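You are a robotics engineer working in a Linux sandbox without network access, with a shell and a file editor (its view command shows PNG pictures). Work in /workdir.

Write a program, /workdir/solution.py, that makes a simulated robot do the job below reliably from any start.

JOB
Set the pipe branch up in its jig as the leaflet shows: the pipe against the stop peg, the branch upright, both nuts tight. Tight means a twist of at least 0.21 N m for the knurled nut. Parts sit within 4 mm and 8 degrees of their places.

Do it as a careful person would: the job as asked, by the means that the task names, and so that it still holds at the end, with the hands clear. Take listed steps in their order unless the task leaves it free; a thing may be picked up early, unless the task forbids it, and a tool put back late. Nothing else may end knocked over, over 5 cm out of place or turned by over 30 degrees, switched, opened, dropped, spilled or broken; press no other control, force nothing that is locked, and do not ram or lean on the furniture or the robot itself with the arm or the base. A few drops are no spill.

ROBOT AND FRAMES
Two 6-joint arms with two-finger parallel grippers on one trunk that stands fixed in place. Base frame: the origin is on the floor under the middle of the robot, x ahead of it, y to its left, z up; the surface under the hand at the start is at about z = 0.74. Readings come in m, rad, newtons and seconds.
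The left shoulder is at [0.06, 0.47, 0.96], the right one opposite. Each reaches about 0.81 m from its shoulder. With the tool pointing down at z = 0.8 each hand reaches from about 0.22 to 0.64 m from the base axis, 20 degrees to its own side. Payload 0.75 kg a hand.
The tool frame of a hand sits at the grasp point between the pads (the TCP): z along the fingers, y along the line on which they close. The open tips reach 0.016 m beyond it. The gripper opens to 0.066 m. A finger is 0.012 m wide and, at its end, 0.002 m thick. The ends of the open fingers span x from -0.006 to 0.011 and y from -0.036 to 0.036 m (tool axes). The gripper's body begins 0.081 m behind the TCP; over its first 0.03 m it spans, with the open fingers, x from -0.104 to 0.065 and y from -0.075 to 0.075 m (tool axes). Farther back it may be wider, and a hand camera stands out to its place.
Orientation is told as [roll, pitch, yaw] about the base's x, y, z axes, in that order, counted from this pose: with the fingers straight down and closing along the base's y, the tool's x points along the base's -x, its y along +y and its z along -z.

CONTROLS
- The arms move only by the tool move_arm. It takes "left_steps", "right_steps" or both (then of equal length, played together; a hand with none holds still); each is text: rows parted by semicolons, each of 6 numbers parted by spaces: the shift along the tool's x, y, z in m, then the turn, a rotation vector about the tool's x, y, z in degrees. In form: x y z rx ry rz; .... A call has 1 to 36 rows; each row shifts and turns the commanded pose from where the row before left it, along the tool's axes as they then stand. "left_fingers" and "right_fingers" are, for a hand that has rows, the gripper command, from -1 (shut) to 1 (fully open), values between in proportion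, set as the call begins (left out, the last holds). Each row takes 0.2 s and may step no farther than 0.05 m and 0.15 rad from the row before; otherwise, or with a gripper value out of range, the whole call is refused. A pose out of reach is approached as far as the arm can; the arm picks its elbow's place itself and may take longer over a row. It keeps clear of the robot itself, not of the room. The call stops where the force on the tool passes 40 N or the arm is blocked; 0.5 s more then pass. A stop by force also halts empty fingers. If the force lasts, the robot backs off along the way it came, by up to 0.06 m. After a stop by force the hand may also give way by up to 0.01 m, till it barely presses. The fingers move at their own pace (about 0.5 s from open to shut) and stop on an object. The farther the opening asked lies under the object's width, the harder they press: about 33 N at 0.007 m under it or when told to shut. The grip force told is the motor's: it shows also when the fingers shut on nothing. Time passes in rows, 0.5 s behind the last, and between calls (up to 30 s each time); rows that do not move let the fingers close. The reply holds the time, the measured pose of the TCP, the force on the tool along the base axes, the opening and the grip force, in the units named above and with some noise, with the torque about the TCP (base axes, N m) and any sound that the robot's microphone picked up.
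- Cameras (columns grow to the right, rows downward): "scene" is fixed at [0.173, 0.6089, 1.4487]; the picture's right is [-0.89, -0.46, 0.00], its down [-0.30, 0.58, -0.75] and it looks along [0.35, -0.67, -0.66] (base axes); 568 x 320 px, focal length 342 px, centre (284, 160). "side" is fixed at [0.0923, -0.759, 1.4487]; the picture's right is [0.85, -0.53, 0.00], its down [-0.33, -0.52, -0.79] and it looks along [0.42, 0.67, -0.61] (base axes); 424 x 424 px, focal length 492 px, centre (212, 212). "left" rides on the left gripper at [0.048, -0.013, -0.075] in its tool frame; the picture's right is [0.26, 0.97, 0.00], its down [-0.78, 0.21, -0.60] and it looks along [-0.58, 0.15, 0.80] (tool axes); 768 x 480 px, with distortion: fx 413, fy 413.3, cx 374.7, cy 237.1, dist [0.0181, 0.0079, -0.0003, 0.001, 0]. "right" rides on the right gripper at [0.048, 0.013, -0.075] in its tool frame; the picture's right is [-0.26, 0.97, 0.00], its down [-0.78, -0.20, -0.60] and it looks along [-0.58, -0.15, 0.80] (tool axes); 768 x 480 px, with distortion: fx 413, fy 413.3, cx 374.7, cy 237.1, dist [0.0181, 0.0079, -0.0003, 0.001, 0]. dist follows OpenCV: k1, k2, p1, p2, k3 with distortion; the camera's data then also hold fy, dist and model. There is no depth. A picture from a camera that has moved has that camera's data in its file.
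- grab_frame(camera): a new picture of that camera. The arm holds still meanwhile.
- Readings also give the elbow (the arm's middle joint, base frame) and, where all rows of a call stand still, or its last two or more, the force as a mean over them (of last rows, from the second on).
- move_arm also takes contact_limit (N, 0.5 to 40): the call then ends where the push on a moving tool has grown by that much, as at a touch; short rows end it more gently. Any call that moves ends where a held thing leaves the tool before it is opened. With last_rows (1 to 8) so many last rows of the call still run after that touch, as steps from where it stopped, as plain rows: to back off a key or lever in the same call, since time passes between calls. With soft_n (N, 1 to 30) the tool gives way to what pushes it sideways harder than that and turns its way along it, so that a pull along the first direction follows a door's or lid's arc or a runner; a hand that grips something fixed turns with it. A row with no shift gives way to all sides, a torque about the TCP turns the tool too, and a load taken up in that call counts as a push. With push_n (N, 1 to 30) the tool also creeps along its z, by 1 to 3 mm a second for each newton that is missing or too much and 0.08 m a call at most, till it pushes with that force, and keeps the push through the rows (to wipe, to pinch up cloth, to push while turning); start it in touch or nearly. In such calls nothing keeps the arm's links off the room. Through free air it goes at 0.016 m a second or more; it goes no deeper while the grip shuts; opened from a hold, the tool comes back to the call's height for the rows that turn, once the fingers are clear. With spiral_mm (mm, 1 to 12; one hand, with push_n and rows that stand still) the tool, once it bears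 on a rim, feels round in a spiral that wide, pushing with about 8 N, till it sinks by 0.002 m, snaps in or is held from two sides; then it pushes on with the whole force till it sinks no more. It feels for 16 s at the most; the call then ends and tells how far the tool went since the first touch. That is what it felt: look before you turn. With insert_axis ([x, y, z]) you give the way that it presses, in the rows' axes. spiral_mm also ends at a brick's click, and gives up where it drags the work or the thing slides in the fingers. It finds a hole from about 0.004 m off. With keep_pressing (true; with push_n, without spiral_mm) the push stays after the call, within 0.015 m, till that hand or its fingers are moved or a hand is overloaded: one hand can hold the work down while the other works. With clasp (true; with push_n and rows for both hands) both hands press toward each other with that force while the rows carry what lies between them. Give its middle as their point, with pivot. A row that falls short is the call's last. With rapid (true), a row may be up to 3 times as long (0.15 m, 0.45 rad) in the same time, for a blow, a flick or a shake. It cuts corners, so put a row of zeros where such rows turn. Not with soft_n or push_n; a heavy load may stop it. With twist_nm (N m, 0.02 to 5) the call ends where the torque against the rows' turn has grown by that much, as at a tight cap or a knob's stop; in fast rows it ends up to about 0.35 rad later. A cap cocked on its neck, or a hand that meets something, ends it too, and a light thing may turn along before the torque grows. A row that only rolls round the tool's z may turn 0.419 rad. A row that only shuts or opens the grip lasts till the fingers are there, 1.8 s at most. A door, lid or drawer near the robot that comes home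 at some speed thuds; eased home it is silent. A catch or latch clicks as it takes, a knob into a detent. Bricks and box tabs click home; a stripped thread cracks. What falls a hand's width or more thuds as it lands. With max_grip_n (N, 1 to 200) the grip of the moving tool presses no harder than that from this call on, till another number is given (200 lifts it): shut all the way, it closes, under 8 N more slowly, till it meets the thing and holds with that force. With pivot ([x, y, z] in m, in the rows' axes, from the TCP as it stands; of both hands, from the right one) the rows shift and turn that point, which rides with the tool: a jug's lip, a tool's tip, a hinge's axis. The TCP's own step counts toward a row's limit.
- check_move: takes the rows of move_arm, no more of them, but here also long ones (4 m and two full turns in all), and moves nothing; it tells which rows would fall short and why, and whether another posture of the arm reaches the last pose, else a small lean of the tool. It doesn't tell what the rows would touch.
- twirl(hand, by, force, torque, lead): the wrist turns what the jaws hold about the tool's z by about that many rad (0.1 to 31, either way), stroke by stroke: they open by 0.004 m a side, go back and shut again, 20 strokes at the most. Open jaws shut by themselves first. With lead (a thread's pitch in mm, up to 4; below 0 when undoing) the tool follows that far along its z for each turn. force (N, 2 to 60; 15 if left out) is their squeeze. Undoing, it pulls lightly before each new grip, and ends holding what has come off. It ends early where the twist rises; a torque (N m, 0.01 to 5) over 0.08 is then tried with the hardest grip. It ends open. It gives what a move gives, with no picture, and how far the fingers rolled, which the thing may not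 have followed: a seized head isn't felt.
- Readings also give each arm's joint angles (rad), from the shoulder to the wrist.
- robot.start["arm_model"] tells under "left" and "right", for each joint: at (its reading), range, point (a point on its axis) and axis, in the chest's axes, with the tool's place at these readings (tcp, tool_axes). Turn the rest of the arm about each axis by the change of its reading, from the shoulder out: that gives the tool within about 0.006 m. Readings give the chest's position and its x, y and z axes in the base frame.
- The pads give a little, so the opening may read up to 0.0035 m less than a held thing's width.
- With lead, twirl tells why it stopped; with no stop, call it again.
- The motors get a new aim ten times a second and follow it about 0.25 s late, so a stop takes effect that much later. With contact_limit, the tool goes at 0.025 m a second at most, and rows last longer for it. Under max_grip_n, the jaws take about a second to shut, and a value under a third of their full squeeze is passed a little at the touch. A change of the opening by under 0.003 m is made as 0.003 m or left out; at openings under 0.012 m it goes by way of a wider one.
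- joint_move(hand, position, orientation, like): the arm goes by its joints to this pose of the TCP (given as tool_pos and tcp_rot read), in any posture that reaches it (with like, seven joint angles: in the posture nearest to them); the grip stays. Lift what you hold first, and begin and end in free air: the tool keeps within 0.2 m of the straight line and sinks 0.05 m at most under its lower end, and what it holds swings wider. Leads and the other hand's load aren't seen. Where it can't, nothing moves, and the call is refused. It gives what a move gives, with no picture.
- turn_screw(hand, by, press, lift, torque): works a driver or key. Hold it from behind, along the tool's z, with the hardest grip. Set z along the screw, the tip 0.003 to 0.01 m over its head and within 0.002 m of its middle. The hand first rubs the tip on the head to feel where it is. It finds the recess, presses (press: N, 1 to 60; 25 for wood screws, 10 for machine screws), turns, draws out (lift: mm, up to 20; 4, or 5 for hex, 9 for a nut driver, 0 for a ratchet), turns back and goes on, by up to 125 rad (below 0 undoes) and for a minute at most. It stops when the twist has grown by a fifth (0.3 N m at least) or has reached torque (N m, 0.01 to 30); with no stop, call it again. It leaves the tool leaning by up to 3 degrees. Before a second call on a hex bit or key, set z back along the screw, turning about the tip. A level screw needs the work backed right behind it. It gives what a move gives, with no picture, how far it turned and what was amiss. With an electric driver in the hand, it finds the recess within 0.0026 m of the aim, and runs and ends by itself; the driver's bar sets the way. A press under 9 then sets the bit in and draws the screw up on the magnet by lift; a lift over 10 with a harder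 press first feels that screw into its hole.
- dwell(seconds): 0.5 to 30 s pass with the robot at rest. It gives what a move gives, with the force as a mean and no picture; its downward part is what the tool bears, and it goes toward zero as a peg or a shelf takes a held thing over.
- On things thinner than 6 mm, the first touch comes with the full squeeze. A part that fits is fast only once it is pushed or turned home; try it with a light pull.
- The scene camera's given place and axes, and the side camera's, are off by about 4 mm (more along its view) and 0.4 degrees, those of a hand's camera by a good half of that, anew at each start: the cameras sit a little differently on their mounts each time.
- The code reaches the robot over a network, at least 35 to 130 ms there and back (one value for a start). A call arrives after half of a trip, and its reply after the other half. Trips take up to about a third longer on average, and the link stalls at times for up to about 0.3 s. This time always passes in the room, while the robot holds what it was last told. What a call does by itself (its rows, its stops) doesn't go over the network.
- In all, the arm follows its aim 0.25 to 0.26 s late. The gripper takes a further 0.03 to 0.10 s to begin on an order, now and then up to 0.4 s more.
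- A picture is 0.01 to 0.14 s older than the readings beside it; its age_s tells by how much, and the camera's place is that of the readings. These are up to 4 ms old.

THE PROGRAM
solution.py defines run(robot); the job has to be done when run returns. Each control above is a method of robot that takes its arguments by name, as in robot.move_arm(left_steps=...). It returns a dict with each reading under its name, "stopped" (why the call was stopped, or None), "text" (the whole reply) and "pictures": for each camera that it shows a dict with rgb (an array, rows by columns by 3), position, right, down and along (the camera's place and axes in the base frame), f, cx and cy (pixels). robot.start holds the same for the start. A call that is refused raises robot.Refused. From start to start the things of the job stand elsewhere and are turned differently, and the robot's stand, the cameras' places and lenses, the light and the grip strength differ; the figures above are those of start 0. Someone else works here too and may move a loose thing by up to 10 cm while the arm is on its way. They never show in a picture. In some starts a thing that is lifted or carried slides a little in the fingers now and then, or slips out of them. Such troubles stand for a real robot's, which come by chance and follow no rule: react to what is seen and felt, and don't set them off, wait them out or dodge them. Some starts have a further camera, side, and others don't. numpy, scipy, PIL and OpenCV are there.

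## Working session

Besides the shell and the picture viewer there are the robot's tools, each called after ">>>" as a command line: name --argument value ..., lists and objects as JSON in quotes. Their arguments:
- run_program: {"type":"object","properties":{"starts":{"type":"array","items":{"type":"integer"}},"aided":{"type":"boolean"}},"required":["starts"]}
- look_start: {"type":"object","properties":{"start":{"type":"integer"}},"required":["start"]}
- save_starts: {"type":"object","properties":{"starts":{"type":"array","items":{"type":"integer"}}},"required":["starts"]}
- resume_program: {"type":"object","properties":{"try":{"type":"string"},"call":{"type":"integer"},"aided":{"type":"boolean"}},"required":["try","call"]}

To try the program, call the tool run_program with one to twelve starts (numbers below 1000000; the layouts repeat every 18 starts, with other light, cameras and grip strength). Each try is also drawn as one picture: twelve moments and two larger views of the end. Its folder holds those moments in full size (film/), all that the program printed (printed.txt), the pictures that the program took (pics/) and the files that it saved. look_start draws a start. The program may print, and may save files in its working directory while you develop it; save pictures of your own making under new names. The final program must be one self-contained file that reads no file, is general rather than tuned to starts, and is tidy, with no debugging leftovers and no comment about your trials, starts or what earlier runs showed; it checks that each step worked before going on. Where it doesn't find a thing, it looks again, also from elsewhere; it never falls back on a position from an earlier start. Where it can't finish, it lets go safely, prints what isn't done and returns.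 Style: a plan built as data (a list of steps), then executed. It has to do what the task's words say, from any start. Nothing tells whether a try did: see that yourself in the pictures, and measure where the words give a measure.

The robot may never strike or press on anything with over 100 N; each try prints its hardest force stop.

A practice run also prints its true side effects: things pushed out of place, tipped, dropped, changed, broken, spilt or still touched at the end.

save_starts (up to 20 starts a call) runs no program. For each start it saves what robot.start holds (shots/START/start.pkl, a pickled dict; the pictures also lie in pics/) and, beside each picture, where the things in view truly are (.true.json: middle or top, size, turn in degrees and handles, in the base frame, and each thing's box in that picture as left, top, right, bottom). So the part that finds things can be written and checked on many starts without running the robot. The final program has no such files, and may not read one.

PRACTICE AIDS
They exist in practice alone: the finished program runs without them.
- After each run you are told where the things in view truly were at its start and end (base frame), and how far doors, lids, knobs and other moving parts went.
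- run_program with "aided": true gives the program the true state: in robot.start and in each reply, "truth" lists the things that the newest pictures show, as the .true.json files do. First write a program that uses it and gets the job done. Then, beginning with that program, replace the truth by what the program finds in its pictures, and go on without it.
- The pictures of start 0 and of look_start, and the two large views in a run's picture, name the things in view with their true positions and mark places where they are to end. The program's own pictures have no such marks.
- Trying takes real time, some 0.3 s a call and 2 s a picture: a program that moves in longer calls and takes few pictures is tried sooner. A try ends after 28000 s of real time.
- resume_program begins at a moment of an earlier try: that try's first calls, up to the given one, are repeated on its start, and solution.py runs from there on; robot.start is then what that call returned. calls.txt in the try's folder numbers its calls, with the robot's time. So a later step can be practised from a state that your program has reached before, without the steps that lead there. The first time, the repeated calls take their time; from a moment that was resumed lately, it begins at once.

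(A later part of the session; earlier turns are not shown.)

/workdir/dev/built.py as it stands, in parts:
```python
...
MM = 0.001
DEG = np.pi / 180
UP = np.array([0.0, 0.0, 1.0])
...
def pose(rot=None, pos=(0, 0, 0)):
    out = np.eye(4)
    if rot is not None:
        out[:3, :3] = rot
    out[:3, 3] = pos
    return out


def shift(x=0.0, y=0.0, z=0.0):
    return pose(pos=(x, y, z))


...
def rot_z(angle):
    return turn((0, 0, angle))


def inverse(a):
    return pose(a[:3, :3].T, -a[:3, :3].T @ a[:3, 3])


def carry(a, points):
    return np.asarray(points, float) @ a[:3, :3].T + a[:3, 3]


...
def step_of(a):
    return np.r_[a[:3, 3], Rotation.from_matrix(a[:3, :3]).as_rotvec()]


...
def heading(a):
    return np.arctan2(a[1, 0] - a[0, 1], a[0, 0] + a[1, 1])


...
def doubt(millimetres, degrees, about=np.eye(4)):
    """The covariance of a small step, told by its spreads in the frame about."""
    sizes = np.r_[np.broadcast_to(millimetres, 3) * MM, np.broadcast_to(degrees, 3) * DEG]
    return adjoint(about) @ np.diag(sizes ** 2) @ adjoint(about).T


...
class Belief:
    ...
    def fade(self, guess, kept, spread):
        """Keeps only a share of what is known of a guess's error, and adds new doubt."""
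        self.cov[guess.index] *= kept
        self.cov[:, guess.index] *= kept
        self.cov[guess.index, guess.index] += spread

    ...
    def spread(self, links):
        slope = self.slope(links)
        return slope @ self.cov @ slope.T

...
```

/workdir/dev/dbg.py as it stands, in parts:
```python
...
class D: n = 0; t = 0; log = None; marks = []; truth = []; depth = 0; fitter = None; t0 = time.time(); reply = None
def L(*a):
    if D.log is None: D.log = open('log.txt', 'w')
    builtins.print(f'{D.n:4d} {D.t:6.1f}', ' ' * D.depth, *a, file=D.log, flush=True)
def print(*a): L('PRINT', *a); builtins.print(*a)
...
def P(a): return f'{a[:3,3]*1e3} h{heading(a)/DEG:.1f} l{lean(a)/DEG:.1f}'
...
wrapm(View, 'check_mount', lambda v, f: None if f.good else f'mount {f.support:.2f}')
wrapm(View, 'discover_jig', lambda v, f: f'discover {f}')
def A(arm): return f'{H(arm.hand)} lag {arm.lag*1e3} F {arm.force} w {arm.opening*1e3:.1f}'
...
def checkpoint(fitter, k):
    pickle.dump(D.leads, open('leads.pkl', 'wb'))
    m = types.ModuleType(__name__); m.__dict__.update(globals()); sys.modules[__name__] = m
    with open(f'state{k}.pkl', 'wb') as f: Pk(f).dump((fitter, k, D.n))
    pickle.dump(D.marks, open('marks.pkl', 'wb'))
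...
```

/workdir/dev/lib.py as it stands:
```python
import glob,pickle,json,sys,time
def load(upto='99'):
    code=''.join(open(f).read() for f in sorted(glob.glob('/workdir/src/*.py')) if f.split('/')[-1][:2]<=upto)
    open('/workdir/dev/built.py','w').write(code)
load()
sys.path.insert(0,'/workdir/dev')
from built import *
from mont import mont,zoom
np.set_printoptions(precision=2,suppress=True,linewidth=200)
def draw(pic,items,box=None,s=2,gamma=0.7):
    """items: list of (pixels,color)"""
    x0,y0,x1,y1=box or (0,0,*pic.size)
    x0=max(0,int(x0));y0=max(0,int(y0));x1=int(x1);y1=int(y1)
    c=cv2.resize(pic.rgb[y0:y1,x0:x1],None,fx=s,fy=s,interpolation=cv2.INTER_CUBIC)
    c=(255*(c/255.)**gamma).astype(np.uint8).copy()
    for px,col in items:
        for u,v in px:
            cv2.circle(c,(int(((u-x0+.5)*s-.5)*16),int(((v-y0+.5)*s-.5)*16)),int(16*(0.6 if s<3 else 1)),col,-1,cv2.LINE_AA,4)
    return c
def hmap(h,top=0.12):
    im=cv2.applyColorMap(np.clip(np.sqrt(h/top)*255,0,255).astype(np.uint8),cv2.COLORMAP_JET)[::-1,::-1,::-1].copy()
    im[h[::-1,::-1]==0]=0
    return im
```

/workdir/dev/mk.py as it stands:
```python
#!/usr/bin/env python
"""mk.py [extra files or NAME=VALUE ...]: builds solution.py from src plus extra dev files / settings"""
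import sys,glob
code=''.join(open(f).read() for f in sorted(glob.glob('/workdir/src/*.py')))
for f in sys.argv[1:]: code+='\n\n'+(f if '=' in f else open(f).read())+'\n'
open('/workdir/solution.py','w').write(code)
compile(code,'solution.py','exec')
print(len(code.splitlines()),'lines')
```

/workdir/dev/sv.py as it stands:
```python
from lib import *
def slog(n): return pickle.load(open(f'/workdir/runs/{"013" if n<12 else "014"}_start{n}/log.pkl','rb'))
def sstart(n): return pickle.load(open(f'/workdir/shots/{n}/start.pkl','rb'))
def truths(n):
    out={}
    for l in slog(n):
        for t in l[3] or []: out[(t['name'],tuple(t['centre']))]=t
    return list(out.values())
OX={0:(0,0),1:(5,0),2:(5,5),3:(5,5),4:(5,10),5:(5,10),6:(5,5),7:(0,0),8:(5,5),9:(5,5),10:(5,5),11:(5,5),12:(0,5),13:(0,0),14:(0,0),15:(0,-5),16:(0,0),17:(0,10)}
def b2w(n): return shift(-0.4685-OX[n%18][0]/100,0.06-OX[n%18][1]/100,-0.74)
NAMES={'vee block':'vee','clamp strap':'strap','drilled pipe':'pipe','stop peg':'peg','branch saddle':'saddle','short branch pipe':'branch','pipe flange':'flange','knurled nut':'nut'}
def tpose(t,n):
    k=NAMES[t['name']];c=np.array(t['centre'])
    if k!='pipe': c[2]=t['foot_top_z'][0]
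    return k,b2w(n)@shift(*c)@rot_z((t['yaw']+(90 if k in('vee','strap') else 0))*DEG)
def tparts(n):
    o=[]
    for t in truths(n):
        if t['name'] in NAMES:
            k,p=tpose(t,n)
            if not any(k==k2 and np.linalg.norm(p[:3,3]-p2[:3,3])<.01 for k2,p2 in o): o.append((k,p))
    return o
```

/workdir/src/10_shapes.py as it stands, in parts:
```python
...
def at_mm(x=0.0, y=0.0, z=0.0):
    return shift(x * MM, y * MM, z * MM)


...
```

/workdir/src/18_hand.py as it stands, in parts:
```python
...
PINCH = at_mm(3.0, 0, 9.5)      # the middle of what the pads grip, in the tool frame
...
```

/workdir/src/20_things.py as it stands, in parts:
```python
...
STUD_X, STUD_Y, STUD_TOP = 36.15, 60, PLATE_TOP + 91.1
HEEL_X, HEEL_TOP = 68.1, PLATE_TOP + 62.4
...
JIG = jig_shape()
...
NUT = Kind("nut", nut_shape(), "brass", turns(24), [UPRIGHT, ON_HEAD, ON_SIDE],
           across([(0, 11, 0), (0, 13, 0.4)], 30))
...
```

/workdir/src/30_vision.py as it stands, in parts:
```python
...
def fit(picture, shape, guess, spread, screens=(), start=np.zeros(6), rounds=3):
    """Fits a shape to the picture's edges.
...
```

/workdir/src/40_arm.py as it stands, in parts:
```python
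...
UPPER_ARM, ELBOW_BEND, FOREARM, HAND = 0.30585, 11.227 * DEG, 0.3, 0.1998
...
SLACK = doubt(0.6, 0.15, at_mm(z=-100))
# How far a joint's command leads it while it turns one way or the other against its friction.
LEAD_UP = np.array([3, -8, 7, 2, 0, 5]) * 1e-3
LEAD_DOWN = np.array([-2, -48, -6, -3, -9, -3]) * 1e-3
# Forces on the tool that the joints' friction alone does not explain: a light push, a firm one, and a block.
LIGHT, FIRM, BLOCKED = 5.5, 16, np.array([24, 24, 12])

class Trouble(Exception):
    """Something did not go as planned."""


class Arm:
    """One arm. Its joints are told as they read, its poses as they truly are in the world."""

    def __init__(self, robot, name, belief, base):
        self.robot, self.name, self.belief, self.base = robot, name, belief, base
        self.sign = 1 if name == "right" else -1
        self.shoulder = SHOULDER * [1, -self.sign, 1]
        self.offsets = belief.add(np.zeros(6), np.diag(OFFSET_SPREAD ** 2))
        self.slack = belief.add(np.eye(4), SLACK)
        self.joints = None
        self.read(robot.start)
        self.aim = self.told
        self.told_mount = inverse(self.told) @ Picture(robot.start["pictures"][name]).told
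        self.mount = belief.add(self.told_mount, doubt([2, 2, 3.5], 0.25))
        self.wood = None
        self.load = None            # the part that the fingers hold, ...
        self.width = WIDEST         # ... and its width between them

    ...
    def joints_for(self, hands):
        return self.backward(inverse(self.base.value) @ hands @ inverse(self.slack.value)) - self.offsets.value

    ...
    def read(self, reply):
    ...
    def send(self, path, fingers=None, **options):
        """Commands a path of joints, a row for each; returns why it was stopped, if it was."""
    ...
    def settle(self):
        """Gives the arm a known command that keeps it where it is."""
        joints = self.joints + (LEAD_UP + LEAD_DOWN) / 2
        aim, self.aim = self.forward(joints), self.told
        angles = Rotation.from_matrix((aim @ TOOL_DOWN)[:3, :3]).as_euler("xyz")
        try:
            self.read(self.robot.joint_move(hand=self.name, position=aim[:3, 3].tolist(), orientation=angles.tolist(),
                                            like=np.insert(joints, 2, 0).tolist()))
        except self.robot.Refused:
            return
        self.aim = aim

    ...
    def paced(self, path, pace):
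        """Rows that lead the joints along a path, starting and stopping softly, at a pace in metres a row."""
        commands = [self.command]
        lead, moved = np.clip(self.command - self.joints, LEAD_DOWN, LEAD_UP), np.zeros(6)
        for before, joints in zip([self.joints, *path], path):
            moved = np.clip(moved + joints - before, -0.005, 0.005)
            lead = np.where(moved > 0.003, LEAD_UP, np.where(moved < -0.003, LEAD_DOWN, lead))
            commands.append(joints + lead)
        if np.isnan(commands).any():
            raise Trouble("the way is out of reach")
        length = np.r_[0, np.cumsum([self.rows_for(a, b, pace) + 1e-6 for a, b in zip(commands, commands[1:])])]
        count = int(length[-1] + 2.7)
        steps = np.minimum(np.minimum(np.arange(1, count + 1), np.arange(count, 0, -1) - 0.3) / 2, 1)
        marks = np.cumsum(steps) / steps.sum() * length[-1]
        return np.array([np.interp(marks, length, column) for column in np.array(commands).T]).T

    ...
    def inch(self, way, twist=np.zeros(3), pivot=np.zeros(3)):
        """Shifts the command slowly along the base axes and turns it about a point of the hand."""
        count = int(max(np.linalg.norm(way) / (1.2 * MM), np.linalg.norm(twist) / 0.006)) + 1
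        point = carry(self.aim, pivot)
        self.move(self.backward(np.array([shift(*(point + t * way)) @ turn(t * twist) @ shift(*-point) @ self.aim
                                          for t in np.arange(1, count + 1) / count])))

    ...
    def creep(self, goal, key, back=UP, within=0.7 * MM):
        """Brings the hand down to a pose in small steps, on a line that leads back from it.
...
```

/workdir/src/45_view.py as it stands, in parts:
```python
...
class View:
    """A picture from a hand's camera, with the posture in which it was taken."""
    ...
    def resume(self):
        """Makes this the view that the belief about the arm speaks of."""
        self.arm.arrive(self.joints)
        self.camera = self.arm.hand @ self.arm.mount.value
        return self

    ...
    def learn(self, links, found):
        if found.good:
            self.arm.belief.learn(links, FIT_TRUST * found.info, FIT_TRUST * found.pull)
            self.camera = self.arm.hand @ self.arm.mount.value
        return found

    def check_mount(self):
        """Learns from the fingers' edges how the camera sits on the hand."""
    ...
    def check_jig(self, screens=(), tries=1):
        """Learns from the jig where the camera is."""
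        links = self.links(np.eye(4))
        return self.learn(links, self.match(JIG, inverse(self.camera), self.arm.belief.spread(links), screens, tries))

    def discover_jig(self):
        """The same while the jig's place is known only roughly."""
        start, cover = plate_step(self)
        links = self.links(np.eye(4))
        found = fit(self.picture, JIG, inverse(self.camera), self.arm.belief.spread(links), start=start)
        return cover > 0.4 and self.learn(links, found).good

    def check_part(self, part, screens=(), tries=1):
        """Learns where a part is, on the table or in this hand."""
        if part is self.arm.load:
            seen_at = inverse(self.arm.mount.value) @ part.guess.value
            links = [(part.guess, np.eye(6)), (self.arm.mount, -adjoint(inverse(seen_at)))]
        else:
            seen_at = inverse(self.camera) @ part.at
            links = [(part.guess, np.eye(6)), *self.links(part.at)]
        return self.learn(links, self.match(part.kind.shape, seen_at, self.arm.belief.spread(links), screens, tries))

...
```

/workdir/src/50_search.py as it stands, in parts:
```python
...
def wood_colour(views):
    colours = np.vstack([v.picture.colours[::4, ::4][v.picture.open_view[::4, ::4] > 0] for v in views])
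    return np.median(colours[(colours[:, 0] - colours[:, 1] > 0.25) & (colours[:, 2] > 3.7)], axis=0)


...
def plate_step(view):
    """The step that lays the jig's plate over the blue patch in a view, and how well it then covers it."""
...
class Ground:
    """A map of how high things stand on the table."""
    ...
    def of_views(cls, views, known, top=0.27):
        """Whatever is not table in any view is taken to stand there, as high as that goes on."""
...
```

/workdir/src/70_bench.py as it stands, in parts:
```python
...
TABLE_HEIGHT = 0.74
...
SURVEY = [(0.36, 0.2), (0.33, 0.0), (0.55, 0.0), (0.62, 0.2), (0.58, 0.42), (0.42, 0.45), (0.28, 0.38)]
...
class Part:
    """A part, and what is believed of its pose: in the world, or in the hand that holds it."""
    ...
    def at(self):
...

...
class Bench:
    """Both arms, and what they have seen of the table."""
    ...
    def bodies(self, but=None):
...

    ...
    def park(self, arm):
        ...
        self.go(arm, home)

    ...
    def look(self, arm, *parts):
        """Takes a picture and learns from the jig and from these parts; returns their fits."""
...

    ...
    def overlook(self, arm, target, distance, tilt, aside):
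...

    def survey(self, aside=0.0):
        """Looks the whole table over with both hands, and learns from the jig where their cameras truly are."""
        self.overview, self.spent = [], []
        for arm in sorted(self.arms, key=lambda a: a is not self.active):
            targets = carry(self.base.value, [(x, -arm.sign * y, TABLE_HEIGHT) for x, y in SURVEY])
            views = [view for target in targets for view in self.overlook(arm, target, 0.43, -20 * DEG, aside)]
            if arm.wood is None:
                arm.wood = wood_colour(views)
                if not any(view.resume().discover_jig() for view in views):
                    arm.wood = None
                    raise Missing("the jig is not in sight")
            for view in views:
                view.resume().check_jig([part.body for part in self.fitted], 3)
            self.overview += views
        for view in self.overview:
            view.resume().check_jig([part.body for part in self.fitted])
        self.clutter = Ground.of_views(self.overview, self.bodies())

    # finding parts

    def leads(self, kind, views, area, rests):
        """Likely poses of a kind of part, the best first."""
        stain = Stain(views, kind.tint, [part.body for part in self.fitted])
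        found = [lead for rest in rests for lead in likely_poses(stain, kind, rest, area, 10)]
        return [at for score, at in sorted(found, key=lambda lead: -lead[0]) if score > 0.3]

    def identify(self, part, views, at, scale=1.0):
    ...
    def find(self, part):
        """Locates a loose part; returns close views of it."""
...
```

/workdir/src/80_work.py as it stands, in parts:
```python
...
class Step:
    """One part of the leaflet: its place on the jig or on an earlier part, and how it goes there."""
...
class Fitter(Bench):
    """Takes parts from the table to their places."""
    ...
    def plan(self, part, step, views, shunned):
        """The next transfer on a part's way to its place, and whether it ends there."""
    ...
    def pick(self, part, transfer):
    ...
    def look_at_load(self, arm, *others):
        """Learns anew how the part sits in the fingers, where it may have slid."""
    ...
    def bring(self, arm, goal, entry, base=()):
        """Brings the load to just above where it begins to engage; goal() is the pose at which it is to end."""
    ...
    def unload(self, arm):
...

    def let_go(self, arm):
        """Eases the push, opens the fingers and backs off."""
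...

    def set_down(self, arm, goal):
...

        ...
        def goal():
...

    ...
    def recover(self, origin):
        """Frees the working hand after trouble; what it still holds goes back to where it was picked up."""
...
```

```bash
cd /workdir && export OMP_NUM_THREADS=1 && python - <<'E'
import re
p='src/45_view.py';s=open(p).read()
a=s.index('    def discover_jig');b=s.index('    def check_part')
s=s[:a]+'''    def discover_jig(self, start):
        """Moves the guesses by a first, long step to the jig, without growing surer of them."""
        belief = self.arm.belief
        unsure, links = belief.cov, self.links(np.eye(4))
        found = self.learn(links, fit(self.picture, JIG, inverse(self.camera), belief.spread(links), start=start))
        belief.cov = unsure
        return found

'''+s[b:]
open(p,'w').write(s)
p='src/70_bench.py';s=open(p).read()
a=s.index('    def survey(');b=s.index('    # finding parts')
s=s[:a]+'''    def calibrate(self, views):
        """Learns from views of the jig where one arm's camera truly is; tells whether they then agree."""
        screens = [part.body for part in self.fitted]
        covers = [plate_step(view.resume())[1] for view in views]
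        views = [views[k] for k in np.argsort(covers)[::-1] if covers[k] > 0.25]
        unsure = self.belief.cov.copy()
        for view in views:
            if view.resume().discover_jig(plate_step(view)[0]).good:
                view.check_jig(screens)
        self.belief.cov = unsure
        return sum(view.resume().check_jig(screens).good for view in views) >= max(2, 0.6 * len(views))

    def survey(self, aside=0.0):
        """Looks the whole table over with both hands; tells whether both have found their bearings."""
        self.overview, self.spent = [], []
        for arm in sorted(self.arms, key=lambda a: a is not self.active):
            targets = carry(self.base.value, [(x, -arm.sign * y, TABLE_HEIGHT) for x, y in SURVEY])
            views = [view for target in targets for view in self.overlook(arm, target, 0.43, -20 * DEG, aside)]
            if not arm.calibrated:
                arm.wood = wood_colour(views)
                arm.calibrated = self.calibrate(views)
            self.overview += views
        for view in self.overview:
            view.resume().check_jig([part.body for part in self.fitted], 3)
        self.clutter = Ground.of_views(self.overview, self.bodies())
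        return all(arm.calibrated for arm in self.arms)

'''+s[b:]
open(p,'w').write(s)
p='src/40_arm.py';s=open(p).read()
s=s.replace("        self.wood = None\n","        self.wood = None            # the colour of the table in its camera\n        self.calibrated = False\n")
open(p,'w').write(s)
E
cat > dev/t5.py <<'E'
from sv import *
import os
def runpics(d):
    F=sorted([f for f in glob.glob(d+'/pics/*.png') if '/000_' not in f],key=lambda f:int(f.split('/')[-1].split('_')[0]))
    for f in F:
        j=json.load(open(f[:-4]+'.json'));j['rgb']=cv2.imread(f)[...,::-1].copy();yield f.split('_')[-1][:-4],j
def test(name,n,pics):
    class R: start=sstart(n)
    b=Bench(R);arms={a.name:a for a in b.arms};t=time.process_time()
    V={h:[View(arms[h],p) for k,p in pics if k==h] for h in arms};ok=[]
    for h in arms:
        for v in V[h]: v.resume().check_mount()
        arms[h].wood=wood_colour(V[h]);ok.append(b.calibrate(V[h]))
    fs=[v.resume().check_jig((),3) for h in arms for v in V[h]]
    o=inverse(b.base.value)
    print(name,ok,' '.join('%.2f'%f.support for f in fs if f.count>100),((o[:3,3]-[.471+OX[n][0]/100,-.06+OX[n][1]/100,.74])*1e3).round(1),round(heading(o)/DEG,1),'%.0fs'%(time.process_time()-t))
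if __name__=='__main__':
  for d in sorted(glob.glob('/workdir/runs/02[124]*')):
    import itertools
    test(d[-10:],int(d.split('start')[1]),list(itertools.islice(runpics(d),14)))
  for n in range(18): test(n,n,[(l[0],l[2]) for l in slog(n)])
E
cd dev && python t5.py
```

```text
021_start0 [True, True] 0.52 0.52 0.49 0.54 0.61 0.69 0.59 0.58 0.59 0.53 0.64 [-4.3  2.  -2.5] 0.3 5s
021_start2 [True, True] 0.54 0.56 0.55 0.59 0.65 0.62 0.54 0.58 0.57 0.59 0.55 [-2.5 -1.   0.7] -0.2 5s
021_start8 [True, True] 0.58 0.62 0.59 0.62 0.67 0.67 0.57 0.60 0.61 0.61 0.63 [2.8 0.7 2.1] 0.0 5s
022_start0 [True, True] 0.51 0.53 0.49 0.55 0.62 0.69 0.59 0.58 0.58 0.54 0.64 [-4.6  1.8 -2.4] 0.2 5s
022_start2 [True, True] 0.54 0.58 0.54 0.61 0.65 0.62 0.55 0.58 0.58 0.59 0.55 [-2.5 -0.6  0.6] -0.2 5s
022_start8 [True, True] 0.58 0.62 0.59 0.62 0.66 0.65 0.57 0.59 0.60 0.60 0.62 [3.1 0.6 1.3] 0.0 4s
024_start0 [True, True] 0.51 0.53 0.49 0.56 0.62 0.70 0.59 0.59 0.58 0.54 0.64 [-4.   2.3 -2.7] 0.3 6s
024_start2 [True, True] 0.53 0.57 0.54 0.60 0.64 0.62 0.54 0.59 0.57 0.56 0.56 [-2.3 -0.8  1.1] -0.2 6s
024_start8 [True, True] 0.58 0.63 0.60 0.61 0.65 0.65 0.57 0.60 0.63 0.59 0.60 [3.1 0.7 1.3] 0.0 4s
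0 [True, True] 0.62 0.53 0.51 0.52 0.50 0.65 0.59 0.60 0.52 [-4.5  2.2 -3. ] 0.3 4s
1 [True, True] 0.71 0.65 0.66 0.66 0.64 0.71 0.66 0.67 0.62 [ 3.7 -0.6 -1.2] 0.2 4s
2 [True, True] 0.63 0.62 0.54 0.58 0.54 0.57 0.54 0.58 0.57 [-2.4 -0.8  0.7] -0.2 4s
3 [True, True] 0.74 0.64 0.68 0.66 0.62 0.55 0.58 0.55 [-3.2 -3.6 -3.5] -0.4 4s
4 [True, True] 0.64 0.53 0.54 0.54 0.59 0.68 0.68 0.65 [-5.1  3.7 -3. ] 0.4 4s
5 [True, True] 0.76 0.66 0.65 0.64 0.51 0.65 0.62 0.61 [-2.2 -2.9 -3.5] -0.5 4s
6 [True, True] 0.69 0.56 0.62 0.56 0.54 0.55 0.61 0.58 [-0.4  4.4  0.7] 0.3 5s
7 [True, True] 0.61 0.63 0.64 0.57 0.58 0.49 0.57 0.52 [-0.2 -3.3 -4.4] -0.6 4s
8 [True, True] 0.70 0.60 0.58 0.62 0.59 0.61 0.58 0.60 0.62 [2.9 1.2 1.7] 0.1 4s
9 [True, True] 0.70 0.66 0.60 0.60 0.59 0.67 0.56 0.61 0.57 [ 0.1  2.5 -2.9] 0.1 4s
10 [True, True] 0.65 0.70 0.57 0.58 0.58 0.67 0.60 0.64 0.60 [-8.4  2.2  1.7] 0.1 4s
11 [True, True] 0.71 0.61 0.63 0.62 0.74 0.64 0.70 0.67 [-4.   1.4 -2.6] 0.4 4s
12 [True, True] 0.67 0.63 0.67 0.55 0.58 0.56 0.64 0.52 [-0.3 -5.8  2.2] -0.6 4s
13 [True, True] 0.69 0.59 0.59 0.61 0.53 0.58 0.51 0.58 0.50 [ 4.3  9.1 -0.3] 0.9 4s
14 [True, True] 0.54 0.53 0.53 0.48 0.48 0.47 0.55 0.39 [ 1.1 -4.6  0.7] -0.3 4s
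15 [True, True] 0.67 0.58 0.62 0.63 0.59 0.64 0.56 0.57 0.51 [3.9 3.1 1.4] 0.6 4s
16 [True, True] 0.69 0.54 0.59 0.60 0.53 0.51 0.50 0.56 0.46 [-0.8  2.   5.6] 0.2 4s
17 [True, True] 0.65 0.54 0.61 0.49 0.49 0.57 0.57 0.54 [ 3.9 -4.4  0.8] -0.7 4s
```

```bash
cd /workdir/dev && export OMP_NUM_THREADS=1 && cat > t6.py <<'E'
from sv import *
np.set_printoptions(precision=1)
for d in sorted(glob.glob('/workdir/runs/024*')):
    R=pickle.load(open(d+'/leads.pkl','rb'))
    for name in('right','left'):
        rows=[r for r in R if r[1]==name and r[2] in('glide','swing')]
        print(d[-10:],name,len(rows))
        for j in range(6):
            o=[]
            for sg in(1,-1):
                X=[];Y=[]
                for n,_,c,b,path,a,cmd,F,M,load in rows:
                    tail=path[-1,j]-path[max(-len(path),-4),j]
                    if sg*tail>0.004 and sg*(a[j]-b[j])>0.03:
                        reach=0.306*np.sin(a[1]+.196)+.3*np.sin(a[1]+a[2])+.1*np.sin(a[1]+a[2]+a[4])
                        X.append([1,(reach-.45)/.1]);Y.append((cmd[j]-a[j])*1e3)
                if len(Y)>4:
                    X=np.array(X);Y=np.array(Y);c=np.linalg.lstsq(X,Y,rcond=None)[0]
                    o.append('%6.1f %+5.1f sd%4.1f (%3d)'%(*c,(Y-X@c).std(),len(Y)))
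            print('   ',j,' | '.join(o))
E
python t6.py
```

```text
024_start0 right 92
    0    3.3  -0.3 sd 1.7 ( 20) |   -3.8  +0.6 sd 2.2 ( 30)
    1   -1.1  -4.6 sd 4.0 ( 26) |  -46.1 -10.5 sd 5.0 ( 39)
    2   -0.5  -0.7 sd 4.1 ( 32) |  -14.5  +1.6 sd 6.2 ( 23)
    3    5.7  +1.0 sd 2.8 ( 19) |   -3.3  -1.6 sd 2.5 ( 18)
    4    2.2  +1.7 sd 4.4 ( 45) |   -4.7  +0.2 sd 4.6 ( 38)
    5    5.9  +1.3 sd 3.9 ( 22) |   -4.5  -0.8 sd 3.7 ( 21)
024_start0 left 25
    0    2.3  -2.9 sd 1.4 (  9) |   -2.5  -0.4 sd 3.7 ( 16)
    1   -2.8 -11.5 sd 3.3 ( 11) |  -44.9  -8.7 sd 3.4 ( 14)
    2    6.3  +1.4 sd 4.6 ( 13) |  -14.5 +16.5 sd 5.5 ( 11)
    3    2.6  -2.0 sd 1.5 (  5)
    4    5.0  -4.0 sd 4.0 ( 10) |   -6.1  -1.0 sd 4.5 ( 12)
    5    3.6  +1.9 sd 0.4 (  5) |    5.0  +1.6 sd 4.9 (  7)
024_start2 right 113
    0    2.5  -0.4 sd 2.2 ( 22) |   -2.2  +0.2 sd 2.5 ( 30)
    1   -3.3  -3.9 sd 3.3 ( 36) |  -40.8  -9.2 sd 4.2 ( 63)
    2   -0.5  +0.2 sd 4.3 ( 50) |  -13.2  -1.0 sd 5.9 ( 36)
    3    1.0  +1.8 sd 4.0 ( 22) |   -1.9  -0.2 sd 4.0 ( 25)
    4    4.2  -1.1 sd 4.7 ( 55) |   -4.3  -1.0 sd 5.1 ( 41)
    5    4.6  -0.0 sd 4.4 ( 29) |   -1.1  -0.3 sd 4.7 ( 30)
024_start2 left 163
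    0    4.1  -1.3 sd 1.9 ( 17) |   -2.8  +0.4 sd 1.5 ( 29)
    1   -2.4  -3.6 sd 4.4 ( 41) |  -42.7  -8.1 sd 4.0 ( 53)
    2    0.8  -1.1 sd 6.0 ( 47) |  -14.4  -1.0 sd 7.3 ( 65)
    3    3.4  +0.0 sd 7.5 ( 24) |   -8.6  +2.8 sd 4.5 ( 31)
    4    3.1  -0.1 sd 5.1 ( 92) |   -4.2  -1.2 sd 5.1 ( 38)
    5    4.6  +1.1 sd 5.5 ( 36) |   -2.5  -0.1 sd 6.7 ( 34)
024_start8 right 37
    0    2.5  -2.4 sd 1.4 ( 10) |   -4.0  +1.3 sd 3.8 ( 15)
    1   -0.1  -4.9 sd 4.9 ( 12) |  -44.1  -9.6 sd 5.6 ( 22)
    2    1.7  +0.5 sd 5.0 ( 18) |  -18.5  -1.9 sd 7.7 ( 10)
    3    7.3  -1.3 sd 2.0 (  6) |   -2.6  -0.7 sd 2.2 (  8)
    4    4.9  -2.0 sd 5.5 ( 16) |   -6.1  +0.2 sd 3.6 ( 15)
    5    5.0  -0.7 sd 2.9 (  9) |   -5.7  +1.1 sd 4.3 ( 10)
024_start8 left 45
    0    3.4  -1.0 sd 2.0 ( 14) |   -2.7  +0.3 sd 3.2 ( 14)
    1   -5.0  -4.1 sd 3.4 ( 17) |  -41.3  -9.5 sd 4.8 ( 22)
    2    1.0  -0.4 sd 5.0 ( 18) |  -15.1  +3.3 sd 7.2 ( 13)
    3    5.6  +0.6 sd 1.2 ( 11) |   -2.9  -0.3 sd 3.9 ( 10)
    4    3.4  -3.0 sd 6.8 ( 20) |   -5.5  -0.7 sd 4.4 ( 14)
    5    4.1  +0.7 sd 6.1 ( 11) |   -3.0  -0.2 sd 4.7 ( 15)
```

```bash
cd /workdir && export OMP_NUM_THREADS=1 && python - <<'E'
p='src/40_arm.py';s=open(p).read()
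a=s.index("# How far a joint's command leads");b=s.index('# Forces on the tool')
s=s[:a]+s[b:]
s=s.replace('''class Trouble(Exception):
    """Something did not go as planned."""
''','''class Trouble(Exception):
    """Something did not go as planned."""


def leads(q):
    """How far each joint's command leads it while it turns down, and up, against friction and gravity."""
    reach = UPPER_ARM * np.sin(q[1] + ELBOW_BEND) + FOREARM * np.sin(q[1] + q[2]) + 0.1 * np.sin(q[1] + q[2] + q[4])
    return np.array([[-3, -1 - 93 * reach, -14.5, -3.5, -5, -3.5], [3, 18 - 45 * reach, 0.5, 4, 4, 4.5]]) * 1e-3
''')
s=s.replace("self.joints + (LEAD_UP + LEAD_DOWN) / 2","self.joints + leads(self.joints).mean(0)")
s=s.replace('''        lead, moved = np.clip(self.command - self.joints, LEAD_DOWN, LEAD_UP), np.zeros(6)
        for before, joints in zip([self.joints, *path], path):
            moved = np.clip(moved + joints - before, -0.005, 0.005)
            lead = np.where(moved > 0.003, LEAD_UP, np.where(moved < -0.003, LEAD_DOWN, lead))
''','''        lead, moved = self.command - self.joints, np.zeros(6)
        for before, joints in zip([self.joints, *path], path):
            moved = np.clip(moved + joints - before, -0.005, 0.005)
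            down, up = leads(joints)
            lead = np.where(moved > 0.003, up, np.where(moved < -0.003, down, np.clip(lead, down, up)))
''')
open(p,'w').write(s)
E
cat > dev/e6.py <<'E'
def TN():
    o = inverse(D.fitter.base.value)[:3, 3]
    origin = np.array([0.471 + 0.05 * round((o[0] - 0.471) / 0.05), -0.06 + 0.05 * round((o[1] + 0.06) / 0.05), 0.74])
    return [(np.round((t['centre']-origin)*1e3), t['yaw'], t['tilt']) for t in D.truth if 'nut' in t['name'] and t['centre'][2] > .8]
def around(c, a): return shift(*c) @ rot_z(a) @ shift(*-c)
def wind(arm, start, c, angle, fingers, press=0, **o):
    hands = np.array([around(c, a) @ start for a in np.linspace(0, angle, int(abs(angle) / 0.04) + 2)[1:]])
    path = arm.paced(arm.joints_for(shift(z=-press) @ hands), 0.015)
    out = arm.send(np.vstack([[arm.command] * 2, path]), fingers, **o)
    e = step_of(arm.hand @ PINCH @ inverse(hands[-1] @ PINCH))[3:] / DEG
    L(f'NUT wind {angle/DEG:.0f} rows {len(path)} err {(carry(arm.hand, PINCH[:3,3]) - carry(hands[-1], PINCH[:3,3]))*1e3} {e} lag {arm.lag*1e3} F {arm.force} M {arm.moment*100} w {arm.opening*1e3:.1f}', out)
    return out
def _run(robot):
    f = D.fitter = Fitter(robot)
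    for arm in f.arms: arm.settle(); f.park(arm)
    f.survey()
    step = Step("right nut", NUT, at_mm(STUD_X, -STUD_Y, HEEL_TOP + 9.8), STUD_TOP - HEEL_TOP - 9.8, sweep=5)
    part = Part(NUT, f.belief)
    for _ in range(4):
        transfer, final = f.plan(part, step, f.find(part), [])
        origin = part.at
        try:
            f.pick(part, transfer)
            if final: break
            f.set_down(transfer.arm, transfer.goal)
        except Trouble: f.recover(origin)
    arm = transfer.arm
    f.bring(arm, lambda: transfer.goal, step.entry * MM)
    checkpoint(f, 7); L('===== STEP over stud')
    for _ in range(12):
        way = (transfer.goal - part.at)[:3, 3]
        if arm.force[2] > LIGHT: break
        arm.inch(0.7 * way * [1, 1, 0] - 2 * MM * UP); L('NUT', P(part.at))
    f.look_at_load(arm); L('NUT truth', TN())
    c = transfer.goal[:3, 3].copy(); start = arm.hand
    wind(arm, start, c, -75 * DEG, None, 3 * MM)
    f.look_at_load(arm); L('NUT truth', TN(), P(part.at))
    grip = inverse(transfer.goal) @ shift(z=transfer.goal[2, 3] - part.at[2, 3]) @ around(c, 75 * DEG) @ arm.hand
    f.unload(arm)
    for k in range(10):
        start = shift(*c[:2], part.at[2, 3]) @ pose(transfer.goal[:3, :3]) @ transfer.grip
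        wind(arm, around(c, -75 * DEG) @ start, c, 75 * DEG, 46 * MM)
        f.belief.fade(part.guess, 1, doubt([.3, .3, 1], [1, 1, 0]))
        f.look(arm, part); L('NUT truth', TN(), P(part.at))
        if k < 3: arm.creep(start, PINCH[:3, 3], within=1.2 * MM)
        wind(arm, start, c, -75 * DEG, 0, 2 * MM)
    f.let_go(arm)
E
python dev/mk.py dev/dbg.py dev/e6.py
```

```text
2029 lines
```

>>> run_program --starts '[0,2,4,8]' --aided true

```text
start 0: the program ran to its end; ended at 26 s after 18 calls; force stops 0; side effects: none; picture: runs/025_start0/film.png
truly, at the start (base frame, m): vee block middle [0.588, -0.186, 0.757], turned 160.0 degrees; clamp strap middle [0.525, -0.308, 0.745], turned -27.0 degrees; vee block middle [0.603, -0.404, 0.757], turned 170.0 degrees; clamp strap middle [0.289, -0.27, 0.745], turned -141.0 degrees; drilled pipe middle [0.507, -0.358, 0.771], turned -85.0 degrees; stop peg middle [0.59, 0.288, 0.771], turned -12.0 degrees; branch saddle middle [0.39, -0.118, 0.755], turned -84.0 degrees; short branch pipe middle [0.623, 0.05, 0.77], turned -110.0 degrees; pipe flange middle [0.494, 0.18, 0.749], turned -118.0 degrees; knurled nut middle [0.41, 0.182, 0.748], turned -35.0 degrees; knurled nut middle [0.389, 0.272, 0.748], turned 98.0 degrees
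truly, at the end (base frame, m): vee block middle [0.588, -0.186, 0.757], turned 160.0 degrees; clamp strap middle [0.525, -0.308, 0.745], turned -27.0 degrees; vee block middle [0.603, -0.404, 0.757], turned 170.0 degrees; clamp strap middle [0.289, -0.27, 0.745], turned -141.0 degrees; drilled pipe middle [0.507, -0.358, 0.771], turned -85.0 degrees; stop peg middle [0.59, 0.288, 0.771], turned -12.0 degrees; branch saddle middle [0.39, -0.118, 0.755], turned -84.0 degrees; short branch pipe middle [0.623, 0.05, 0.77], turned -110.0 degrees; pipe flange middle [0.494, 0.18, 0.749], turned -118.0 degrees; knurled nut middle [0.41, 0.182, 0.748], turned -35.0 degrees; knurled nut middle [0.389, 0.272, 0.748], turned 98.0 degrees; square tube leg middle [0.465, 0.44, 0.795], turned -90.0 degrees; short apron middle [0.52, 0.514, 0.769], turned 0.0 degrees; cross rib middle [0.52, 0.548, 0.769], turned 0.0 degrees; square tube leg middle [0.555, 0.44, 0.795], turned -90.0 degrees; short apron middle [0.52, 0.582, 0.769], turned 0.0 degrees
crash TypeError('<lambda>() takes 2 positional arguments but 3 were given')

start 2: the program ran to its end; ended at 26 s after 18 calls; force stops 0; side effects: none; picture: runs/025_start2/film.png
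truly, at the start (base frame, m): vee block middle [0.392, -0.4, 0.757], turned 162.0 degrees; clamp strap middle [0.427, -0.316, 0.745], turned -91.0 degrees; vee block middle [0.566, -0.351, 0.757], turned 152.0 degrees; clamp strap middle [0.576, -0.238, 0.745], turned 92.0 degrees; drilled pipe middle [0.486, -0.325, 0.774], turned -90.0 degrees; stop peg middle [0.608, 0.263, 0.771], turned -173.0 degrees; branch saddle middle [0.409, 0.002, 0.755], turned -28.0 degrees; short branch pipe middle [0.678, 0.207, 0.77], turned 10.0 degrees; pipe flange middle [0.331, 0.214, 0.749], turned 2.0 degrees; knurled nut middle [0.552, 0.238, 0.748], turned 58.0 degrees; knurled nut middle [0.58, 0.338, 0.748], turned 41.0 degrees
truly, at the end (base frame, m): vee block middle [0.392, -0.4, 0.757], turned 162.0 degrees; clamp strap middle [0.427, -0.316, 0.745], turned -91.0 degrees; vee block middle [0.566, -0.351, 0.757], turned 152.0 degrees; clamp strap middle [0.576, -0.238, 0.745], turned 92.0 degrees; drilled pipe middle [0.486, -0.325, 0.774], turned -90.0 degrees; stop peg middle [0.608, 0.263, 0.771], turned -173.0 degrees; branch saddle middle [0.409, 0.002, 0.755], turned -28.0 degrees; short branch pipe middle [0.678, 0.207, 0.77], turned 10.0 degrees; pipe flange middle [0.331, 0.214, 0.749], turned 2.0 degrees; knurled nut middle [0.552, 0.238, 0.748], turned 58.0 degrees; knurled nut middle [0.58, 0.338, 0.748], turned 41.0 degrees; square tube leg middle [0.515, 0.49, 0.795], turned -90.0 degrees
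crash TypeError('<lambda>() takes 2 positional arguments but 3 were given')

start 4: the program ran to its end; ended at 25 s after 18 calls; force stops 0; side effects: none; picture: runs/025_start4/film.png
truly, at the start (base frame, m): vee block middle [0.721, -0.332, 0.757], turned 16.0 degrees; clamp strap middle [0.715, -0.442, 0.745], turned 7.0 degrees; vee block middle [0.583, -0.326, 0.757], turned -111.0 degrees; clamp strap middle [0.65, -0.156, 0.745], turned -6.0 degrees; drilled pipe middle [0.399, -0.197, 0.761], turned -94.0 degrees; stop peg middle [0.582, 0.249, 0.771], turned 114.0 degrees; branch saddle middle [0.52, 0.267, 0.755], turned -113.0 degrees; short branch pipe middle [0.647, 0.13, 0.77], turned 41.0 degrees; pipe flange middle [0.369, 0.103, 0.749], turned -81.0 degrees; knurled nut middle [0.578, 0.314, 0.748], turned 175.0 degrees; knurled nut middle [0.348, 0.286, 0.748], turned -87.0 degrees; scrap tray middle [0.531, -0.5, 0.754], turned -90.0 degrees
truly, at the end (base frame, m): vee block middle [0.721, -0.332, 0.757], turned 16.0 degrees; clamp strap middle [0.715, -0.442, 0.745], turned 7.0 degrees; vee block middle [0.583, -0.326, 0.757], turned -111.0 degrees; clamp strap middle [0.65, -0.156, 0.745], turned -6.0 degrees; drilled pipe middle [0.399, -0.197, 0.761], turned -94.0 degrees; stop peg middle [0.582, 0.249, 0.771], turned 114.0 degrees; branch saddle middle [0.52, 0.267, 0.755], turned -113.0 degrees; short branch pipe middle [0.647, 0.13, 0.77], turned 41.0 degrees; pipe flange middle [0.369, 0.103, 0.749], turned -81.0 degrees; knurled nut middle [0.578, 0.314, 0.748], turned 175.0 degrees; knurled nut middle [0.348, 0.286, 0.748], turned -87.0 degrees; square tube leg middle [0.515, 0.54, 0.795], turned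 -90.0 degrees; scrap tray middle [0.531, -0.5, 0.754], turned -90.0 degrees
crash TypeError('<lambda>() takes 2 positional arguments but 3 were given')

start 8: the program ran to its end; ended at 26 s after 18 calls; force stops 0; side effects: none; picture: runs/025_start8/film.png
truly, at the start (base frame, m): vee block middle [0.682, -0.307, 0.757], turned -173.0 degrees; clamp strap middle [0.341, -0.168, 0.745], turned -88.0 degrees; vee block middle [0.348, -0.049, 0.757], turned 145.0 degrees; clamp strap middle [0.755, -0.335, 0.745], turned -5.0 degrees; drilled pipe middle [0.495, -0.364, 0.764], turned 19.0 degrees; stop peg middle [0.546, 0.215, 0.771], turned -43.0 degrees; branch saddle middle [0.397, 0.226, 0.755], turned -29.0 degrees; short branch pipe middle [0.505, 0.281, 0.77], turned 56.0 degrees; pipe flange middle [0.575, 0.373, 0.749], turned 116.0 degrees; knurled nut middle [0.327, 0.066, 0.748], turned -97.0 degrees; knurled nut middle [0.49, 0.36, 0.748], turned 43.0 degrees
truly, at the end (base frame, m): vee block middle [0.682, -0.307, 0.757], turned -173.0 degrees; clamp strap middle [0.341, -0.168, 0.745], turned -88.0 degrees; vee block middle [0.348, -0.049, 0.757], turned 145.0 degrees; clamp strap middle [0.755, -0.335, 0.745], turned -5.0 degrees; drilled pipe middle [0.495, -0.364, 0.764], turned 19.0 degrees; stop peg middle [0.546, 0.215, 0.771], turned -43.0 degrees; branch saddle middle [0.397, 0.226, 0.755], turned -29.0 degrees; short branch pipe middle [0.505, 0.281, 0.77], turned 56.0 degrees; pipe flange middle [0.575, 0.373, 0.749], turned 116.0 degrees; knurled nut middle [0.327, 0.066, 0.748], turned -97.0 degrees; knurled nut middle [0.49, 0.36, 0.748], turned 43.0 degrees; square tube leg middle [0.515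, 0.49, 0.795], turned -90.0 degrees
crash TypeError('<lambda>() takes 2 positional arguments but 3 were given')
```

```bash
cd /workdir && sed -i "s/wrapm(View, 'discover_jig', lambda v, f: f'discover {f}')/wrapm(View, 'discover_jig', lambda v, f, s: f'discover {f.support:.2f}')/" dev/dbg.py && python dev/mk.py dev/dbg.py dev/e6.py; python -c "import pyflakes" ; python -c "import mujoco"; which pylint flake8 ruff
```

```text
2029 linesTraceback (most recent call last):
  File "<string>", line 1, in <module>
    import pyflakes
ModuleNotFoundError: No module named 'pyflakes'
which: no pylint in (/usr/local/sbin:/usr/local/bin:/usr/sbin:/usr/bin:/sbin:/bin)
which: no flake8 in (/usr/local/sbin:/usr/local/bin:/usr/sbin:/usr/bin:/sbin:/bin)
which: no ruff in (/usr/local/sbin:/usr/local/bin:/usr/sbin:/usr/bin:/sbin:/bin)
```

>>> run_program --starts '[0,2,4]' --aided true

```text
start 0: the program ran to its end; ended at 83 s after 57 calls; force stops 0; side effects: pj nut0 is still touched; pj nut0 does not stay where it was left; picture: runs/026_start0/film.png
truly, at the start (base frame, m): vee block middle [0.588, -0.186, 0.757], turned 160.0 degrees; clamp strap middle [0.525, -0.308, 0.745], turned -27.0 degrees; vee block middle [0.603, -0.404, 0.757], turned 170.0 degrees; clamp strap middle [0.289, -0.27, 0.745], turned -141.0 degrees; drilled pipe middle [0.507, -0.358, 0.771], turned -85.0 degrees; stop peg middle [0.59, 0.288, 0.771], turned -12.0 degrees; branch saddle middle [0.39, -0.118, 0.755], turned -84.0 degrees; short branch pipe middle [0.623, 0.05, 0.77], turned -110.0 degrees; pipe flange middle [0.494, 0.18, 0.749], turned -118.0 degrees; knurled nut middle [0.41, 0.182, 0.748], turned -35.0 degrees; knurled nut middle [0.389, 0.272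, 0.748], turned 98.0 degrees
truly, at the end (base frame, m): vee block middle [0.588, -0.186, 0.757], turned 160.0 degrees; clamp strap middle [0.525, -0.308, 0.745], turned -27.0 degrees; vee block middle [0.603, -0.404, 0.757], turned 170.0 degrees; clamp strap middle [0.289, -0.27, 0.745], turned -141.0 degrees; drilled pipe middle [0.507, -0.358, 0.771], turned -85.0 degrees; stop peg middle [0.59, 0.288, 0.771], turned -12.0 degrees; branch saddle middle [0.39, -0.118, 0.755], turned -84.0 degrees; short branch pipe middle [0.623, 0.05, 0.77], turned -110.0 degrees; pipe flange middle [0.494, 0.18, 0.749], turned -118.0 degrees; knurled nut middle [0.41, 0.182, 0.773], turned -35.0 degrees; knurled nut middle [0.389, 0.272, 0.748], turned 98.0 degrees; square tube leg middle [0.465, 0.44, 0.795], turned -90.0 degrees; square tube leg middle [0.555, 0.44, 0.795], turned -90.0 degrees; short apron middle [0.52, 0.514, 0.769], turned 0.0 degrees; cross rib middle [0.52, 0.548, 0.769], turned 0.0 degrees; short apron middle [0.52, 0.582, 0.769], turned 0.0 degrees
crash Trouble('the nut is not to be seen in the fingers')

start 2: the program ran to its end; ended at 91 s after 62 calls; force stops 0; side effects: pj nut1 is still touched; picture: runs/026_start2/film.png
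truly, at the start (base frame, m): vee block middle [0.392, -0.4, 0.757], turned 162.0 degrees; clamp strap middle [0.427, -0.316, 0.745], turned -91.0 degrees; vee block middle [0.566, -0.351, 0.757], turned 152.0 degrees; clamp strap middle [0.576, -0.238, 0.745], turned 92.0 degrees; drilled pipe middle [0.486, -0.325, 0.774], turned -90.0 degrees; stop peg middle [0.608, 0.263, 0.771], turned -173.0 degrees; branch saddle middle [0.409, 0.002, 0.755], turned -28.0 degrees; short branch pipe middle [0.678, 0.207, 0.77], turned 10.0 degrees; pipe flange middle [0.331, 0.214, 0.749], turned 2.0 degrees; knurled nut middle [0.552, 0.238, 0.748], turned 58.0 degrees; knurled nut middle [0.58, 0.338, 0.748], turned 41.0 degrees
truly, at the end (base frame, m): vee block middle [0.392, -0.4, 0.757], turned 162.0 degrees; clamp strap middle [0.427, -0.316, 0.745], turned -91.0 degrees; vee block middle [0.566, -0.351, 0.757], turned 152.0 degrees; clamp strap middle [0.576, -0.238, 0.745], turned 92.0 degrees; drilled pipe middle [0.486, -0.325, 0.774], turned -90.0 degrees; stop peg middle [0.608, 0.263, 0.771], turned -173.0 degrees; branch saddle middle [0.409, 0.002, 0.755], turned -28.0 degrees; short branch pipe middle [0.678, 0.207, 0.77], turned 10.0 degrees; pipe flange middle [0.331, 0.214, 0.749], turned 2.0 degrees; knurled nut middle [0.552, 0.238, 0.748], turned 58.0 degrees; knurled nut middle [0.58, 0.338, 0.753], turned 42.0 degrees; square tube leg middle [0.605, 0.49, 0.795], turned -90.0 degrees; square tube leg middle [0.515, 0.49, 0.795], turned -90.0 degrees; short apron middle [0.57, 0.564, 0.769], turned 0.0 degrees; cross rib middle [0.57, 0.598, 0.769], turned 0.0 degrees; short apron middle [0.57, 0.632, 0.769], turned 0.0 degrees
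crash Trouble('the nut is not to be seen in the fingers')

start 4: the program ran to its end; ended at 268 s after 145 calls; force stops 0; side effects: none; picture: runs/026_start4/film.png
truly, at the start (base frame, m): vee block middle [0.721, -0.332, 0.757], turned 16.0 degrees; clamp strap middle [0.715, -0.442, 0.745], turned 7.0 degrees; vee block middle [0.583, -0.326, 0.757], turned -111.0 degrees; clamp strap middle [0.65, -0.156, 0.745], turned -6.0 degrees; drilled pipe middle [0.399, -0.197, 0.761], turned -94.0 degrees; stop peg middle [0.582, 0.249, 0.771], turned 114.0 degrees; branch saddle middle [0.52, 0.267, 0.755], turned -113.0 degrees; short branch pipe middle [0.647, 0.13, 0.77], turned 41.0 degrees; pipe flange middle [0.369, 0.103, 0.749], turned -81.0 degrees; knurled nut middle [0.578, 0.314, 0.748], turned 175.0 degrees; knurled nut middle [0.348, 0.286, 0.748], turned -87.0 degrees; scrap tray middle [0.531, -0.5, 0.754], turned -90.0 degrees
truly, at the end (base frame, m): vee block middle [0.721, -0.332, 0.757], turned 16.0 degrees; clamp strap middle [0.715, -0.442, 0.745], turned 7.0 degrees; vee block middle [0.583, -0.326, 0.757], turned -111.0 degrees; clamp strap middle [0.65, -0.156, 0.745], turned -6.0 degrees; drilled pipe middle [0.399, -0.197, 0.761], turned -94.0 degrees; stop peg middle [0.582, 0.249, 0.771], turned 114.0 degrees; branch saddle middle [0.52, 0.267, 0.755], turned -113.0 degrees; short branch pipe middle [0.647, 0.13, 0.77], turned 41.0 degrees; pipe flange middle [0.369, 0.103, 0.749], turned -81.0 degrees; knurled nut middle [0.557, -0.02, 0.842], turned 123.0 degrees; knurled nut middle [0.348, 0.286, 0.748], turned -87.0 degrees; leaflet middle [0.824, 0.101, 0.873], turned -86.0 degrees; square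 tube leg middle [0.515, 0.54, 0.795], turned -90.0 degrees
```

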